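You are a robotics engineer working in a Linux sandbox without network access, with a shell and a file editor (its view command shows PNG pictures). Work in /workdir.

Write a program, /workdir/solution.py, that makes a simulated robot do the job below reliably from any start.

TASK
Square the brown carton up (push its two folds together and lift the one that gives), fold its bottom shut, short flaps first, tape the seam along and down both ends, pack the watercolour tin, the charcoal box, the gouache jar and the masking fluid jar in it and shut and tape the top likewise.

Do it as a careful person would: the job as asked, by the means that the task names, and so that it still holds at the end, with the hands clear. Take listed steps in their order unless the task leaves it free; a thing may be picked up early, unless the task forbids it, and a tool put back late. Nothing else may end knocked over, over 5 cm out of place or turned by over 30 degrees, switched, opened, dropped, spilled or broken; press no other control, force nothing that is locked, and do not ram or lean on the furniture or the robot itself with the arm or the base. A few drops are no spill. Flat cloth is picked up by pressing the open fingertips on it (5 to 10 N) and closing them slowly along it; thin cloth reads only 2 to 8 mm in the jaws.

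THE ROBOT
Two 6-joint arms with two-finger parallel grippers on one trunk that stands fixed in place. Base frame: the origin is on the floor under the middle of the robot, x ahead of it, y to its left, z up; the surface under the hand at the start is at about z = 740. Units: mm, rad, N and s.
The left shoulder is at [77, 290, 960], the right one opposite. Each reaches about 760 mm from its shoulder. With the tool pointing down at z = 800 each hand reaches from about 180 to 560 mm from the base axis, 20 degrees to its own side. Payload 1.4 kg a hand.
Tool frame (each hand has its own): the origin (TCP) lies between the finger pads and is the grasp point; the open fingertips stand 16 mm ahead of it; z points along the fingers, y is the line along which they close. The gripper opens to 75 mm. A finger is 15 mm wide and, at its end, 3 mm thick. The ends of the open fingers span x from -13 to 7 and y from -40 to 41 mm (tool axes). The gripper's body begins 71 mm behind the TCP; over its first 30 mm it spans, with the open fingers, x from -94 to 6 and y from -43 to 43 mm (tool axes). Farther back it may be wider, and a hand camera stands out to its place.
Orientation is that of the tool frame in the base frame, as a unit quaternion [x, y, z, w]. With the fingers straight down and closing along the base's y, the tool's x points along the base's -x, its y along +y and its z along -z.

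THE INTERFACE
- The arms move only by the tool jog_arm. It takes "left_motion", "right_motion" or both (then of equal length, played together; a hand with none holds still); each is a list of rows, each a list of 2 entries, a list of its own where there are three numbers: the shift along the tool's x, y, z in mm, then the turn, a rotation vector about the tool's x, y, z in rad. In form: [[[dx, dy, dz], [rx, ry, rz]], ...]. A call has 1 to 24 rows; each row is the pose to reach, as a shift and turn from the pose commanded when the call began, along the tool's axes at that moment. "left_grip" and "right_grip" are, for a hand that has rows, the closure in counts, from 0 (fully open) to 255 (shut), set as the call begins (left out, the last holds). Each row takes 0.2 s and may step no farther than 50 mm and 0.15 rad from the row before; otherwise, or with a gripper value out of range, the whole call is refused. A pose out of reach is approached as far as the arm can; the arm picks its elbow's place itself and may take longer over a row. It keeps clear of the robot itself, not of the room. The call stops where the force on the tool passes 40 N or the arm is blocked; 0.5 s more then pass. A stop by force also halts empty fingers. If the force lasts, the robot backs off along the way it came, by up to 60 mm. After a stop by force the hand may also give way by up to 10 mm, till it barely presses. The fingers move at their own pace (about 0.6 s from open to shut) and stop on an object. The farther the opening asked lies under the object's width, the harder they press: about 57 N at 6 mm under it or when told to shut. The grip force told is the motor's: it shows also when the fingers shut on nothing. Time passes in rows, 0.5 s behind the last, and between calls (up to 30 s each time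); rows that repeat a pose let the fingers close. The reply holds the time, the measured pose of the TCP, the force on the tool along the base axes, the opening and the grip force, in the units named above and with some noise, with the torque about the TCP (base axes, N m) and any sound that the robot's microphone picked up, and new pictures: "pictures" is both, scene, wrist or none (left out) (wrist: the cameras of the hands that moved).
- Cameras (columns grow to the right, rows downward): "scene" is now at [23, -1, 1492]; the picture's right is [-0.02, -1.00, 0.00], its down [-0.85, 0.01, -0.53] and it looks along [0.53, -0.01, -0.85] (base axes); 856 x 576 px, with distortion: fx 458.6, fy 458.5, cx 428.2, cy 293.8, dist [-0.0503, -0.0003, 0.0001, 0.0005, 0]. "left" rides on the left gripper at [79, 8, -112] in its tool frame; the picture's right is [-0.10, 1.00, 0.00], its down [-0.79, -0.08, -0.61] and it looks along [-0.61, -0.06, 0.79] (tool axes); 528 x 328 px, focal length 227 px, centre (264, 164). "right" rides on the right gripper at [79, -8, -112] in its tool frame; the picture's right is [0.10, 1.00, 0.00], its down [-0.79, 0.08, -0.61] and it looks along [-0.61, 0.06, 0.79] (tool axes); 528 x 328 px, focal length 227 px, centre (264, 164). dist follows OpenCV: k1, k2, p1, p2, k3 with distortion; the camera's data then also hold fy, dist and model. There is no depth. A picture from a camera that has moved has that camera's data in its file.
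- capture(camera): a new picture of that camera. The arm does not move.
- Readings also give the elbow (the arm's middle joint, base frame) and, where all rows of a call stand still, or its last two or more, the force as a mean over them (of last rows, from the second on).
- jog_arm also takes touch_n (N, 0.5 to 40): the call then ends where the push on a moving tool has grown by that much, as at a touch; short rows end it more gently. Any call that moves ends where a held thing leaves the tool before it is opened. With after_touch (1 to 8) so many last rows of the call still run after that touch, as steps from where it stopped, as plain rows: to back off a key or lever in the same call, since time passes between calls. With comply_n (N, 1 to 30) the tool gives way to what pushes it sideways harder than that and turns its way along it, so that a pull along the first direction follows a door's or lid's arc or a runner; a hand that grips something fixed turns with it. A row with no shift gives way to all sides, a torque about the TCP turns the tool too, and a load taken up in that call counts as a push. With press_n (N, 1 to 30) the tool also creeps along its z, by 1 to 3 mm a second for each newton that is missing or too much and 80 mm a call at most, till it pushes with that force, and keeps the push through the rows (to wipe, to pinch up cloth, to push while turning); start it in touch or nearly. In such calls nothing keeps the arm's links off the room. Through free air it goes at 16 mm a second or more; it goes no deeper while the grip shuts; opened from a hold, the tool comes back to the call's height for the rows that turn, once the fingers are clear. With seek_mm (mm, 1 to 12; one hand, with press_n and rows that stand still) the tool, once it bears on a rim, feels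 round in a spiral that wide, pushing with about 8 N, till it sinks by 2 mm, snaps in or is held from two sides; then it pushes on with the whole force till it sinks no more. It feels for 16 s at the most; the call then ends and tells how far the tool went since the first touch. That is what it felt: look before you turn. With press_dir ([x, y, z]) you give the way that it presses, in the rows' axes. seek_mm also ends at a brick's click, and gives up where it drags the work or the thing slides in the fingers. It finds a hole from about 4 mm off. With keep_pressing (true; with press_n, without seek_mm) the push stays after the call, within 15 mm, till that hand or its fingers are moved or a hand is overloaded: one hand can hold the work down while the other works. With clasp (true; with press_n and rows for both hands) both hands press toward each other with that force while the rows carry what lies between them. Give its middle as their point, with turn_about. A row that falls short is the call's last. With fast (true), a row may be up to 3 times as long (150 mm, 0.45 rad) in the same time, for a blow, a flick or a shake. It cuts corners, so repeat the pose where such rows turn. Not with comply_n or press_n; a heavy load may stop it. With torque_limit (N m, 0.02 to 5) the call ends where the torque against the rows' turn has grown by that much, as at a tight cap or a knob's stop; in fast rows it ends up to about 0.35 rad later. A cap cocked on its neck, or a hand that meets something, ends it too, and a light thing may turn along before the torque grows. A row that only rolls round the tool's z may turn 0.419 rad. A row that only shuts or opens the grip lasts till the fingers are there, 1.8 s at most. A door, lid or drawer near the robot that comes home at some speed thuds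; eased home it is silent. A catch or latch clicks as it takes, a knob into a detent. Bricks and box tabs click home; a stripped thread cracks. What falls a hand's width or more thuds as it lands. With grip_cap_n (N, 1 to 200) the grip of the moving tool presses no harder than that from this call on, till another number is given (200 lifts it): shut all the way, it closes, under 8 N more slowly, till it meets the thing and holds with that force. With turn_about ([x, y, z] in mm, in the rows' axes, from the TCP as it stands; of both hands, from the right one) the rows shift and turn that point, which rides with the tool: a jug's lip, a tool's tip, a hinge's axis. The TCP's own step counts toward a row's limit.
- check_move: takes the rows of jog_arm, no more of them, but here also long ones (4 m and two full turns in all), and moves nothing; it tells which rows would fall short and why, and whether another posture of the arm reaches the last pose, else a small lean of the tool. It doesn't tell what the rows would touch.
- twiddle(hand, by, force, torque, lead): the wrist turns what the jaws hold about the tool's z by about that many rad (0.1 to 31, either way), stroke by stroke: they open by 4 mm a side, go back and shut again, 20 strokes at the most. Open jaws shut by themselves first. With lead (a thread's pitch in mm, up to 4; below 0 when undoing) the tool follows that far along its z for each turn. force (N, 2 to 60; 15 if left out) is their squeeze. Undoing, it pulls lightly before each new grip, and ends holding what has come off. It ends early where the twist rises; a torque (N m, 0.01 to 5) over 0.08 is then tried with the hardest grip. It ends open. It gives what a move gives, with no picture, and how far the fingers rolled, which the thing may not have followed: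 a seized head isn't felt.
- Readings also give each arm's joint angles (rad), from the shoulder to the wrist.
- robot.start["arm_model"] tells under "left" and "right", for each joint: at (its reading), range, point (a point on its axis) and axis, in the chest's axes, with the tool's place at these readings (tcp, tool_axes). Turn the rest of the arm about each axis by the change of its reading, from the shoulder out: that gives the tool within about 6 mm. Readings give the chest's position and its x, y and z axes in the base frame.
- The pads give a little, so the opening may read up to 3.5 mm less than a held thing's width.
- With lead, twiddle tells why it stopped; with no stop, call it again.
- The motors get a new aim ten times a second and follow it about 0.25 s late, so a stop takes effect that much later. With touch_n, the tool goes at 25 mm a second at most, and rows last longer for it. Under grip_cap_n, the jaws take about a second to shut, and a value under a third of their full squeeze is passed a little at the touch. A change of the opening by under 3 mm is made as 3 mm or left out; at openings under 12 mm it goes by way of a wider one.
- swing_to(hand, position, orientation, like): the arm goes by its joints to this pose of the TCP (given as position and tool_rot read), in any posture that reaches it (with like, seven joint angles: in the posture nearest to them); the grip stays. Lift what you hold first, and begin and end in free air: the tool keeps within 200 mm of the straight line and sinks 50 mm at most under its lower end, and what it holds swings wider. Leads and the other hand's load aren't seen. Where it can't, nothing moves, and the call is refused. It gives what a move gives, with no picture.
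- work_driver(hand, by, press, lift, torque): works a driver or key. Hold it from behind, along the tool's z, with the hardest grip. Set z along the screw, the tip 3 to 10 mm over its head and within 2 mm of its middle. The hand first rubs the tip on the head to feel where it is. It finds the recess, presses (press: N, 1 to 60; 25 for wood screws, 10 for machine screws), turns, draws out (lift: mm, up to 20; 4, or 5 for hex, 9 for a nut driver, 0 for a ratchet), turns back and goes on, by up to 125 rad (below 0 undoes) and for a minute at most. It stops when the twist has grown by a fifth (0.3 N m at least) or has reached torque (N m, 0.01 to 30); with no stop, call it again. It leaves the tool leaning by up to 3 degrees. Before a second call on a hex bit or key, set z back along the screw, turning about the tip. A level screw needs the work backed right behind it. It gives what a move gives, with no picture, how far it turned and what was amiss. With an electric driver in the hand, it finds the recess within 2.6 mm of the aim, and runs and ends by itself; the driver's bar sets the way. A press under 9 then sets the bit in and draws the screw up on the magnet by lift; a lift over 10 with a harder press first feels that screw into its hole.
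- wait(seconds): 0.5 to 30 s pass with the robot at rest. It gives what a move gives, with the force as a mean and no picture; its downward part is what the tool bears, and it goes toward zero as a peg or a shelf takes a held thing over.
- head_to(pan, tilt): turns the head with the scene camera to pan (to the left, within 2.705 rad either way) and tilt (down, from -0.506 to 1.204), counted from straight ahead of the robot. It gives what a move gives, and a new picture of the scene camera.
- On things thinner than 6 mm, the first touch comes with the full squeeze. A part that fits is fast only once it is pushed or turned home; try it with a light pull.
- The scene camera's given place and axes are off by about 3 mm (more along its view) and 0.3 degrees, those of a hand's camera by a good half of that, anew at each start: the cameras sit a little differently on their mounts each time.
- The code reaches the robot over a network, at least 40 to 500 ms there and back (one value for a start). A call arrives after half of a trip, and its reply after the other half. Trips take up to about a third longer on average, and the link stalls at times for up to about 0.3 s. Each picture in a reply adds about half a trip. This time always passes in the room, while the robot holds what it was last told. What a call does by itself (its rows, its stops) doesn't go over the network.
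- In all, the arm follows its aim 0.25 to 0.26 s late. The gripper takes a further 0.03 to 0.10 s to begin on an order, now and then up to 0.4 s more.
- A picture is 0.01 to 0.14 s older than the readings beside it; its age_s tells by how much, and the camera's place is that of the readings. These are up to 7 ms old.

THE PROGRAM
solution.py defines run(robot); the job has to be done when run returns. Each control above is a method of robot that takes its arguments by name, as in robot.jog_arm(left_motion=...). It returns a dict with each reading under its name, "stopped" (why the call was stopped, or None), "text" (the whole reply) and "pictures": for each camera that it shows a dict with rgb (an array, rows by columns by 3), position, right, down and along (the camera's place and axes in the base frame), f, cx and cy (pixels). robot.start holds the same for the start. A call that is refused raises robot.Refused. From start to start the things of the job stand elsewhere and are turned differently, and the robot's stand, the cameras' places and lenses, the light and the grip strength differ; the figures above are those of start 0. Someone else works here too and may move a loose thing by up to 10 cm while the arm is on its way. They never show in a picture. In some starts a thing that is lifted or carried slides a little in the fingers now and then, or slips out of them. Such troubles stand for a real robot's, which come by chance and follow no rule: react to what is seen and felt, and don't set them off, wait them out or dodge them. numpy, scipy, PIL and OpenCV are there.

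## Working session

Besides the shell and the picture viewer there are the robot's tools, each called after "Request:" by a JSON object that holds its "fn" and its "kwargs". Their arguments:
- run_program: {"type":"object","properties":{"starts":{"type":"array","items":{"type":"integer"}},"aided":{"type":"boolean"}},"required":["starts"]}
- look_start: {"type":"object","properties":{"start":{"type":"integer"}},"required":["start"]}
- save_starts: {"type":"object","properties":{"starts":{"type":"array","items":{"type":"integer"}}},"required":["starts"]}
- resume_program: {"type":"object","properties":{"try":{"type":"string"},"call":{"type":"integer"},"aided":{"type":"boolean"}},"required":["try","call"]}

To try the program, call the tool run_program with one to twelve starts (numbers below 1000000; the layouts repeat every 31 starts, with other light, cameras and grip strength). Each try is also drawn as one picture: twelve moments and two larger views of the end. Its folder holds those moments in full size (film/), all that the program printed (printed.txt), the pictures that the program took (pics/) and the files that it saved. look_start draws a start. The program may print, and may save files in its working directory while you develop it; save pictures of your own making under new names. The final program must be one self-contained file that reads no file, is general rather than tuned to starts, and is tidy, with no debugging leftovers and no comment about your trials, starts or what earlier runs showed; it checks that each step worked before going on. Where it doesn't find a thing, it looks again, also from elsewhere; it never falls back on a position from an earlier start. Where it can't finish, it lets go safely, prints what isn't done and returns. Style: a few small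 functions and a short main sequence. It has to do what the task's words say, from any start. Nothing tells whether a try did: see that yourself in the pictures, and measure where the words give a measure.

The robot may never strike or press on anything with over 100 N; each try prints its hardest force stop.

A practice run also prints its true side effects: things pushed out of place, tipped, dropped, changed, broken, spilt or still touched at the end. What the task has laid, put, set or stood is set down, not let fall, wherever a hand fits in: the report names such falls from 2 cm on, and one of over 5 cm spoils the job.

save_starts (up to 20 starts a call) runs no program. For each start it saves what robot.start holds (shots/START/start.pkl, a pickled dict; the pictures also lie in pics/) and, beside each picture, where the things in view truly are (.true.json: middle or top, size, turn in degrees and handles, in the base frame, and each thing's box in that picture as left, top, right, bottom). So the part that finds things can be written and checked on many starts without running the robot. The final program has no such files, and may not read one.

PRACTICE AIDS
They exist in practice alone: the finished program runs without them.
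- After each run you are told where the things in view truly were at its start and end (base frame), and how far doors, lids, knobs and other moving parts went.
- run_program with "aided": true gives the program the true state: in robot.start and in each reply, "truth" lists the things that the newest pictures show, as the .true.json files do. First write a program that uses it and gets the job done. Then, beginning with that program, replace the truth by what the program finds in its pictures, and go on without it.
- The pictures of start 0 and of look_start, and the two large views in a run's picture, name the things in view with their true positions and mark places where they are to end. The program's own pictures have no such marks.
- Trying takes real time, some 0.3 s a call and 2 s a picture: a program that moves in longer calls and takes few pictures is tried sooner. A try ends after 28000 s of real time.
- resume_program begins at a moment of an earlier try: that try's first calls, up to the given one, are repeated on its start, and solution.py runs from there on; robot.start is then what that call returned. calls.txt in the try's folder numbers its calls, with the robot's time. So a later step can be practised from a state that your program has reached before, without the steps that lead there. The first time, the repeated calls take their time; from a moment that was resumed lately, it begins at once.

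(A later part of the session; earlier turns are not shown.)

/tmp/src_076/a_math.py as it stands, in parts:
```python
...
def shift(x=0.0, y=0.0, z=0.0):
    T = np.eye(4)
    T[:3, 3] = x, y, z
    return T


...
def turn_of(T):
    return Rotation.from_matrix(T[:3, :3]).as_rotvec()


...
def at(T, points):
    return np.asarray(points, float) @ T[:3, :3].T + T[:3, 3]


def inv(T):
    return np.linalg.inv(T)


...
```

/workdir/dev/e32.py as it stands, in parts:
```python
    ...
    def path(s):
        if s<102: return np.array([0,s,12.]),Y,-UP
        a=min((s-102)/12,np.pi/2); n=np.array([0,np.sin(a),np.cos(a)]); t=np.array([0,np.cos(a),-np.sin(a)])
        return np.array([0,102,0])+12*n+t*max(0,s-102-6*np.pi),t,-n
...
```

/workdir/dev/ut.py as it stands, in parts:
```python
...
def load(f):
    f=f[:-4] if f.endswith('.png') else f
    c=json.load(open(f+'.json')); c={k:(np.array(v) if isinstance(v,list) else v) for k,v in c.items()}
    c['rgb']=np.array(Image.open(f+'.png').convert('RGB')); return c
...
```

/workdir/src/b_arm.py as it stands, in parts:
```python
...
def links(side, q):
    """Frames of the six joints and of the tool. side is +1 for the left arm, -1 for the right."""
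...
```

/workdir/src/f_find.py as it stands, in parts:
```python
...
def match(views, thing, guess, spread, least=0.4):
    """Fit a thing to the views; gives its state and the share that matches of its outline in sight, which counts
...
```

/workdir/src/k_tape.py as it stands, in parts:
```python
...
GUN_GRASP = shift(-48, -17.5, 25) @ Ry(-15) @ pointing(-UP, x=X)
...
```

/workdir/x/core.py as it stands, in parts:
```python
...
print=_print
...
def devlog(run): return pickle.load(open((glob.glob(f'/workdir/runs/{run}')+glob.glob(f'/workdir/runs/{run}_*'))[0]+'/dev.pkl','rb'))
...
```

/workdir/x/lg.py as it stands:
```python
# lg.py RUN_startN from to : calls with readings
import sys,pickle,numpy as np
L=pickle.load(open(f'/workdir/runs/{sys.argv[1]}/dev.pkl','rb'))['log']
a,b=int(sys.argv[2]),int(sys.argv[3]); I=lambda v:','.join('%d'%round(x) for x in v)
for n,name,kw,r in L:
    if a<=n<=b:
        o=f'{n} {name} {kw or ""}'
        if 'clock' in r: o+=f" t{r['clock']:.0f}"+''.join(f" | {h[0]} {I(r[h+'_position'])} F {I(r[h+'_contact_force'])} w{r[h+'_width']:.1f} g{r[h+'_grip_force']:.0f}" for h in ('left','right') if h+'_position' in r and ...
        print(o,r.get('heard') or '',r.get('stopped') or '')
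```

```bash
cd /workdir/x; cat > t52.py <<'E'
# t52.py RUN from to: true gun centre / roller relative to hand reading
from core import *
I=lambda v:','.join('%d'%round(x) for x in v)
L=devlog(sys.argv[1])['log']
for n,k,kw,r in L:
    if int(sys.argv[2])<=n<=int(sys.argv[3]) and 'right_position' in r:
        H=shift(*r['right_position']); H[:3,:3]=Rotation.from_quat(r['right_tool_rot']).as_matrix()
        for t in r.get('truth',[]):
            if 'gun' in t['name']: print(n,I(at(inv(H),t['centre'])),'true',I(t['centre']),t['yaw'],t['tilt'],'F',I(r['right_contact_force']),'w',r['right_width'],r.get('heard') or '')
E
python t52.py 088_start617 221 262 | awk 'NR%2==0 || NR>18'; echo; python t52.py 088_start593 254 291 | awk 'NR%2==0'; echo;  python t52.py 088_start591 230 262| awk 'NR%3==0'
```

```text
222 55,-12,8 true 387,-485,769 17.0 0 F 0,-1,4 w 21.8 
225 54,-13,10 true 383,-487,804 17.0 1 F 1,0,-5 w 21.8 
229 54,-13,10 true 383,-488,804 17.0 1 F 1,0,-5 w 21.8 
231 54,-13,10 true 383,-488,804 17.0 1 F 0,0,-5 w 21.8 
233 54,-13,10 true 383,-488,805 17.0 1 F 0,0,-6 w 21.8 
236 51,-10,12 true 385,-479,819 90.0 14 F 0,-1,-6 w 21.8 
238 52,-14,14 true 370,-486,855 162.0 28 F 2,-2,-3 w 21.8 
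240 56,-11,12 true 589,-186,980 141.0 91 F 3,0,-3 w 21.8 
242 56,-14,9 true 584,-181,990 125.0 93 F 3,0,-3 w 21.8 
243 57,-14,9 true 569,-172,986 128.0 93 F 4,-2,-4 w 21.8 
244 56,-17,8 true 569,-172,986 128.0 93 F 7,-4,-4 w 21.8 
245 56,-16,9 true 570,-172,1013 131.0 92 F 4,-3,-6 w 21.8 rip
246 57,-17,9 true 570,-173,1016 132.0 92 F 4,-4,-6 w 21.8 
247 56,-17,9 true 570,-173,1021 132.0 92 F 4,-3,-6 w 21.8 
248 56,-17,9 true 570,-173,1025 132.0 92 F 3,-3,-5 w 21.8 rip
249 57,-12,10 true 540,-150,1061 126.0 92 F 4,0,-2 w 21.8 rip
250 56,-13,10 true 543,-150,1063 117.0 93 F 3,0,-4 w 21.8 
251 57,-13,10 true 542,-150,1063 103.0 94 F 3,0,0 w 21.8 
252 55,-13,9 true 542,-150,1063 103.0 94 F 3,-1,3 w 21.8 
253 56,-12,11 true 451,-83,1075 -17.0 94 F 2,0,4 w 21.8 
254 56,-13,12 true 451,-83,1075 -17.0 94 F 1,0,4 w 21.8 
255 56,-13,12 true 451,-83,1075 -17.0 94 F 3,0,2 w 21.8 
256 56,-12,12 true 451,-83,1075 -17.0 94 F 1,0,4 w 21.8 
257 56,-13,12 true 451,-83,1075 -17.0 94 F 1,0,4 w 21.8 
258 56,-12,11 true 450,-83,1075 -17.0 94 F 2,0,4 w 21.8 
259 57,-10,14 true 355,-16,1072 -29.0 92 F 1,1,2 w 21.8 snap
260 56,-9,16 true 291,30,1050 -32.0 90 F 1,-1,3 w 21.8 
261 56,-8,17 true 266,46,1041 -32.0 90 F 0,0,1 w 21.8 
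262 55,-6,18 true 235,70,1040 -31.0 89 F 0,-2,-4 w 21.8 

255 50,-11,12 true 452,-505,769 51.0 0 F -1,-1,2 w 21.8 
258 50,-11,16 true 449,-508,799 51.0 0 F 1,0,-5 w 21.8 
262 50,-11,15 true 449,-508,800 51.0 0 F 0,0,-5 w 21.8 
264 51,-10,16 true 450,-508,800 51.0 0 F 0,0,-5 w 21.8 
266 50,-10,16 true 450,-509,800 51.0 0 F 1,-1,-6 w 21.8 
269 49,-12,13 true 449,-503,827 112.0 16 F -3,2,-4 w 21.8 
271 53,-11,14 true 539,-342,880 -138.0 42 F -4,0,-5 w 21.8 
273 56,-12,16 true 591,-246,988 138.0 91 F 4,-1,-2 w 21.8 
275 55,-14,13 true 585,-241,997 127.0 93 F 0,0,-6 w 21.8 
277 54,-17,11 true 572,-233,997 125.0 93 F 9,-4,-3 w 21.8 
279 55,-17,11 true 572,-234,1028 127.0 93 F 5,-3,-5 w 21.8 
281 55,-17,12 true 572,-234,1035 127.0 93 F 4,-3,-6 w 21.8 
283 54,-14,12 true 585,-238,1042 124.0 94 F -3,1,-4 w 21.8 
285 53,-12,15 true 586,-238,995 124.0 94 F 0,0,-3 w 21.8 
287 54,-18,11 true 573,-231,991 124.0 94 F 9,-5,-3 w 21.8 
289 55,-19,11 true 573,-233,1023 128.0 93 F 6,-3,-6 w 21.8 
291 54,-19,11 true 573,-233,1031 128.0 93 F 5,-5,-6 w 21.8 

232 51,-23,16 true 392,-510,805 42.0 0 F 1,0,-4 w 21.8 
238 51,-23,16 true 392,-511,806 42.0 0 F 1,-1,-5 w 21.8 
241 51,-23,16 true 392,-511,806 42.0 0 F 1,0,-4 w 21.8 
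245 50,-21,15 true 390,-504,828 105.0 15 F -3,2,-5 w 21.8 
248 52,-19,15 true 590,-247,985 156.0 88 F 4,0,-3 w 21.8 
251 53,-21,12 true 571,-236,993 143.0 90 F 5,-2,-4 w 21.8 
254 52,-23,12 true 570,-236,1023 144.0 90 F 4,-4,-6 w 21.8 
257 53,-21,12 true 540,-214,1064 151.0 89 F 4,0,-2 w 21.8 
260 51,-20,12 true 542,-213,1062 142.0 90 F 1,-1,2 w 21.8 
```

```bash
cd /workdir/x; python lg.py 088_start600 457 490 l | cut -c1-170; python - <<'E'
from core import *
L=devlog('088_start600')['log']; last=None
for n,k,kw,r in L:
    for t in r.get('truth',[]):
        if 'tin' in t['name'] and 'jar' not in t['name'] and (last is None or np.abs(np.r_[t['centre'],t['yaw']]-last).max()>3): last=np.r_[t['centre'],t['yaw']]; print(n,last,t['tilt'])
E
```

```text
457 capture {'camera': 'scene'}  
458 jog_arm  t823 | l 280,544,976 F -1,0,-2 w75.1 g0  
459 jog_arm  t824 | l 219,580,1001 F -1,0,-1 w75.1 g0  
460 capture {'camera': 'scene'}  
461 jog_arm {'left_grip': 255, 'grip_cap_n': 200, 'right_grip': 255} t832 | l 589,453,897 F -1,0,1 w0.0 g37  
462 jog_arm {'left_grip': 255, 'grip_cap_n': 200, 'right_grip': 255} t836 | l 692,190,851 F -4,0,1 w0.0 g37  
463 capture {'camera': 'left'}  
464 capture {'camera': 'scene'}  
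465 jog_arm  t838 | l 708,184,793 F -4,0,2 w0.0 g37  
466 jog_arm  t840 | l 710,186,795 F -4,1,2 w0.0 g37  
467 jog_arm  t841 | l 709,186,789 F -4,0,2 w0.0 g37  
468 jog_arm  t844 | l 749,136,791 F -4,2,1 w0.0 g36  
469 jog_arm  t845 | l 753,140,790 F -5,1,2 w0.0 g38  
470 jog_arm  t846 | l 737,151,851 F 3,-1,0 w0.0 g37  
471 jog_arm  t852 | l 466,569,945 F 3,2,1 w0.0 g37  
472 jog_arm  t856 | l 220,580,1005 F 1,2,1 w0.0 g37  
473 capture {'camera': 'scene'}  
474 jog_arm {'left_grip': 0, 'grip_cap_n': 200, 'right_grip': 0} t864 | l 702,58,846 F -4,2,1 w75.1 g0  
475 jog_arm {'left_grip': 0, 'grip_cap_n': 200, 'right_grip': 0} t866 | l 703,58,848 F -3,1,1 w75.1 g0  
476 capture {'camera': 'left'}  
477 capture {'camera': 'scene'}  
478 jog_arm  t868 | l 729,66,831 F -5,2,2 w75.1 g0  
479 jog_arm  t869 | l 711,66,795 F 5,-2,-1 w75.1 g0  
480 capture {'camera': 'left'}  
481 capture {'camera': 'scene'}  
482 jog_arm  t872 | l 727,58,816 F -8,1,4 w75.1 g0  stopped in row 6 (left hand): the force on the tool passed its limit at 40 N (the readings are from after the stop); t
483 jog_arm  t873 | l 717,63,784 F -3,0,0 w75.1 g0  
484 jog_arm  t875 | l 717,62,784 F -3,1,-1 w75.1 g0  
485 swing_to {'hand': 'right', 'position': [215.62778661619873, -575.5504796814541, 1054.9459863405214], 'orientation': [0.4929996172595471, 0.8635973803948632, -0.052640
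486 jog_arm  t880 | l 688,55,971 F -5,2,-2 w75.1 g0  
487 swing_to {'hand': 'left', 'position': [683.2897167107019, 48.98937752108615, 962.2088031832925], 'orientation': [-0.12595203076058722, 0.8494716299849114, -0.01915082
488 jog_arm  t887 | l 220,581,1006 F 3,2,0 w75.1 g0  
489 capture {'camera': 'scene'}  
490 jog_arm {'left_grip': 255, 'grip_cap_n': 200, 'right_grip': 255} t896 | l 636,456,886 F -4,-1,0 w0.0 g37  
1 [730. 126. 751. 151.] 0
468 [753.  98. 751. 128.] 0
482 [758. 100. 751. 128.] 0
497 [772.  75. 751. 110.] 0
498 [774.  68. 751. 106.] 0
510 [792.  40. 751. 129.] 0
```

```bash
cd /workdir/x; cat > t53.py <<'E'
# gun tilt errors in taping vs pose error at the grasp
from core import *
import re
rows=[]
for d in sorted(sum((glob.glob('/workdir/runs/'+p) for p in sys.argv[1:]),[])):
    D=pickle.load(open(d+'/dev.pkl','rb')); L={l[0]:l for l in D['log']}; A=dict(D['arms'])
    rolls=[(int(m[1]),m[2]) for t in D['text'] if (m:=re.match(r'\s+roll #(\d+) (\S+)',t))]
    def pose(n):
        a=[x for x in A[n] if x[0]=='right'][0]; q=np.delete(L[n][3]['right_joint angles'],2)
        return a[8]@links(-1,q+a[7])[-1],a[6]
    def tilt(n): return next((t['tilt'] for t in L[n][3].get('truth',[]) if 'gun' in t['name']),np.nan)
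    lastg=None
    for i,(n,w) in enumerate(rolls):
        if w=='-114,-48,10':
            g=max(k for k in L if k<n and L[k][2].get('right_grip')==255)
            if g==lastg: continue
            lastg=g; P,G=pose(g); e=np.degrees(turn_of(inv(G)@P)); dp=(inv(G)@P)[:3,3]
            top=[k for k,w2 in rolls[i:i+20] if w2.startswith(('-15,','50,')) and k<n+30]
            o=[]
            for k in [n+1]+top[:2]:
                M=pose(k)[0]@inv(GUN_GRASP); o+= [tilt(k),np.degrees(np.arccos(M[2,2]))]
            o+=[np.nan]*(6-len(o))
            rips=sum((L[k][3].get('heard') or '').count('rip') for k in range(n,n+27) if k in L)
            print(os.path.basename(d)[:12].ljust(12),'grasp rot',e,'dp',dp,'Fz %.0f'%L[g][3]['right_contact_force'][2],'true/model',np.array(o),rips); rows.append([e[1],*o])
R=np.array(rows); R=R[~np.isnan(R).any(1)]; err=R[:,3]-R[:,4]; print(np.corrcoef(R[:,0],err)[0,1],np.polyfit(R[:,0],err,1),err.mean(),err.std(),R.mean(0))
E
python t53.py '087_*' '088_*'
```

```text
087_start16  grasp rot [0.  0.3 0.1] dp [ 1.  -1.2  0.5] Fz 3 true/model [90.  89.9 89.  89.3 90.  89.6] 15
087_start16  grasp rot [ 0.   0.2 -0.2] dp [3.3 1.4 0.2] Fz 3 true/model [90.  90.2 89.  89.1 89.  89.1] 14
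087_start21  grasp rot [-0.3 -0.  -0. ] dp [-0.6  0.8 -1.5] Fz 4 true/model [90.  89.7 91.  90.7 90.  90.4] 13
087_start21  grasp rot [-0.2 -0.1  0. ] dp [ 0.  -1.1  0.8] Fz 3 true/model [90.  89.9 90.  90.4 90.  90.1] 15
087_start345 grasp rot [-0.7  0.2  0.3] dp [-0.2  3.8 -4.1] Fz 3 true/model [90.  90.3 91.  90.4 91.  90.5] 15
087_start348 grasp rot [-0.1  0.1  0.4] dp [-1.4 -0.7 -0.7] Fz 4 true/model [90.  90.3 90.  90.2 90.  90.2] 14
087_start513 grasp rot [-0.3 -0.   0.2] dp [ 0.4  1.4 -1.9] Fz 3 true/model [90.  90.  91.  90.4 90.  90.1] 13
087_start519 grasp rot [-0.1 -0.1  0. ] dp [0.6 2.  0.1] Fz 2 true/model [90.  89.9 90.  89.9 90.  90. ] 13
087_start519 grasp rot [-0.4 -0.1  0.3] dp [ 0.8 -1.4  0.6] Fz 3 true/model [91.  90.3 90.  89.5 89.  89.4] 14
087_start522 grasp rot [-0.2  0.   0. ] dp [1.5 1.3 0.5] Fz 4 true/model [89.  89.8 90.  90.1 90.  90.3] 14
087_start522 grasp rot [-0.1  0.   0.2] dp [ 0.1 -0.8 -0.5] Fz 2 true/model [90.  90.5 90.  90.1 90.  89.9] 16
087_start523 grasp rot [-0.4  0.3  0. ] dp [ 1.5  1.4 -1.3] Fz 3 true/model [90.  89.8 90.  90.3 90.  90.3] 14
087_start523 grasp rot [-0.1  0.2  0.2] dp [-0.5  2.  -0.2] Fz 4 true/model [90.  90.4 90.  90.7 90.  90.5] 13
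087_start524 grasp rot [-0.2  0.2  0.1] dp [0.4 1.4 0.6] Fz 3 true/model [91.  89.8 91.  90.2 91.  90.4] 14
087_start524 grasp rot [-0.   0.1  0.1] dp [-0.1  0.7 -0.5] Fz 3 true/model [93.  90.4 94.  90.6 93.  90.3] 8
087_start524 grasp rot [-0.2  0.2 -0.1] dp [1.4 1.3 0.7] Fz 5 true/model [92.  90.2 92.  90.7 92.  90.6] 16
087_start524 grasp rot [-0.3  0.1  0.1] dp [-0.5  2.4 -0.1] Fz 4 true/model [91.  90.2 91.  90.1 90.  90.2] 17
087_start525 grasp rot [-0.2  0.   0. ] dp [ 0.6 -0.   0. ] Fz 4 true/model [90.  90.  90.  89.2 89.  89.5] 15
087_start525 grasp rot [-0.2 -0.1 -0. ] dp [ 0.8  0.6 -0.6] Fz 3 true/model [91.  90.2 89.  88.8 89.  89.3] 16
087_start526 grasp rot [-0.2  0.   0.1] dp [-0.6 -0.3  1. ] Fz 2 true/model [90.  89.7 90.  89.7 89.  89.5] 16
087_start526 grasp rot [-0.1 -0.1 -0. ] dp [-0.2 -0.5  0.6] Fz 2 true/model [90.  90.1 90.  89.7 89.  89.4] 17
088_start513 grasp rot [-0.2  0.1  0.2] dp [ 0.1  2.9 -3.2] Fz 4 true/model [90.  90.  91.  90.5 91.  90.2] 15
088_start591 grasp rot [0.1 0.2 0.1] dp [-1.3 -0.8  0. ] Fz 3 true/model [90.  90.  90.  90.  90.  89.8] 15
088_start591 grasp rot [-0.2 -0.2  0. ] dp [ 0.2 -0.2  0.4] Fz 2 true/model [90.  90.1 89.  89.3 89.  89.6] 15
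088_start591 grasp rot [-0.3  0.1  0.1] dp [ 1.3  0.5 -0.7] Fz 4 true/model [90.  89.6 90.  89.5 89.  89.2] 14
088_start591 grasp rot [0.2 0.1 0.4] dp [-2.3 -2.2  4. ] Fz 2 true/model [91.  90.4 90.  90.  90.  89.6] 17
088_start593 grasp rot [-0.2  0.2  0.1] dp [ 2.5  1.5 -0.4] Fz 2 true/model [93. 90. nan nan nan nan] 0
088_start593 grasp rot [-0.4 -0.2 -0. ] dp [-1.3  1.3 -2.9] Fz 4 true/model [90.  89.9 90.  89.6 90.  89.7] 16
088_start593 grasp rot [-0.3  0.1 -0. ] dp [ 1.5  2.1 -2.8] Fz 3 true/model [90.  90.4 89.  89.  89.  89.2] 15
088_start594 grasp rot [-0.  0.  0.] dp [-0.1  0.1 -1.3] Fz 3 true/model [90.  90.2 91.  90.3 90.  90. ] 14
088_start594 grasp rot [-0.1 -0.2  0.1] dp [-1.   1.5 -1.3] Fz 3 true/model [91.  90.5 90.  89.5 90.  89.7] 14
088_start600 grasp rot [-0.2 -0.  -0.2] dp [-1.1  1.7  2.2] Fz 2 true/model [90.  90.3 91.  90.7 90.  90.8] 14
088_start601 grasp rot [-0.4 -0.1 -0. ] dp [1.3 0.5 0.1] Fz 2 true/model [90.  90.1 89.  89.3 89.  89.1] 15
088_start601 grasp rot [-0.4  0.1 -0.2] dp [ 2.1  1.6 -1.5] Fz 3 true/model [90.  90.3 89.  89.3 89.  89.3] 14
088_start604 grasp rot [-0.2 -0.2  0.3] dp [-1.9  0.5 -0.2] Fz 4 true/model [90.  90.3 90.  90.3 90.  90.3] 14
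088_start604 grasp rot [0.1 0.  0. ] dp [-1.2 -1.5  1.7] Fz 2 true/model [90.  90.3 90.  89.8 89.  89.8] 17
088_start607 grasp rot [ 0.1  0.  -0. ] dp [ 0.6  1.1 -0.6] Fz 3 true/model [90.  90.  90.  90.4 90.  90.2] 13
088_start607 grasp rot [-0.2 -0.1  0.1] dp [-0.5  1.  -1.1] Fz 2 true/model [90.  90.4 89.  89.9 89.  89.8] 17
088_start608 grasp rot [-0.2 -0.1  0.2] dp [-1.2  0.7 -1.7] Fz 4 true/model [90.  90.2 90.  90.7 90.  90. ] 15
088_start608 grasp rot [-0.3  0.1  0.1] dp [ 0.9  0.8 -0. ] Fz 3 true/model [90.  90.4 89.  89.7 89.  89.3] 15
088_start617 grasp rot [-0.1 -0.  -0.1] dp [-1.5 -0.5 -0.4] Fz 4 true/model [93.  89.9 94.  90.9 92.  90.6] 3
088_start617 grasp rot [-0.2  0.1 -0.2] dp [1.4 1.2 0.2] Fz 2 true/model [90.  90.1 90.  89.8 89.  89.9] 14
088_start617 grasp rot [-0.  -0.   0.5] dp [-1.7 -0.8  0.8] Fz 3 true/model [90.  90.1 90.  90.5 90.  90.5] 16
088_start618 grasp rot [-0.2  0.1 -0.1] dp [ 0.4  1.2 -0. ] Fz 4 true/model [91.  90.1 90.  89.8 90.  90.1] 15
088_start618 grasp rot [-0.3 -0.2 -0.1] dp [ 0.4  0.6 -0.8] Fz 4 true/model [91.  90.3 90.  89.8 90.  90.1] 16
088_start619 grasp rot [-0.2  0.   0.1] dp [-0.9  0.1  0.9] Fz 3 true/model [90.  90.1 90.  90.1 89.  89.9] 13
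088_start619 grasp rot [-0.2 -0.1 -0.2] dp [1.4 1.5 0.3] Fz 4 true/model [90.  90.  89.  89.1 89.  88.9] 16
0.08049374040711108 [0.5 0.2] 0.21874979081833662 0.7974722055063926 [ 0.  90.3 90.1 90.2 90.  89.8 89.9]
```

```bash
cd /workdir; wc -l src/*; cat final.sh mk.sh
```

```text
   148 src/a_math.py
   178 src/b_arm.py
   160 src/c_rig.py
   194 src/d_view.py
   165 src/e_things.py
   186 src/f_find.py
   336 src/g_items.py
   118 src/h_square.py
     5 src/head.txt
   112 src/i_turn.py
   145 src/j_flaps.py
   201 src/k_tape.py
    70 src/l_pack.py
    90 src/y_main.py
   157 src/z_dev.py
  2265 total
#!/bin/bash
# tidy build of solution.py
cd /workdir; cat src/head.txt src/[a-y]_*.py | grep -v -E '^\s*spy\(' | python3 -c "
import sys,re,ast
s=re.sub(r'\n{4,}','\n\n\n',sys.stdin.read()).rstrip()+'\n'; ast.parse(s); open('solution.py','w').write(s)"
grep -c spy solution.py; awk 'length>120' solution.py; wc -l solution.py
#!/bin/bash
# mk.sh exp.py [run tag]: dev build of solution.py
cd /workdir; cat src/[a-y]_*.py src/z_dev.py "$1" > solution.py
if [ -n "$2" ]; then python3 -c "
import pickle,base64,glob
d=(glob.glob('runs/$2')+glob.glob('runs/$2_*'))[0]; n,b=pickle.load(open(d+'/dev.pkl','rb'))['snaps']['$3']; print('resume',d[5:],n)
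open('solution.py','a').write('STATE = %r\n'%((n,base64.b64encode(b).decode(),'$3'),))"; else echo "STATE = None" >> solution.py; fi
echo "run = lambda robot: dev_run(robot, experiment)" >> solution.py
python3 -c "import ast;ast.parse(open('solution.py').read())"
```

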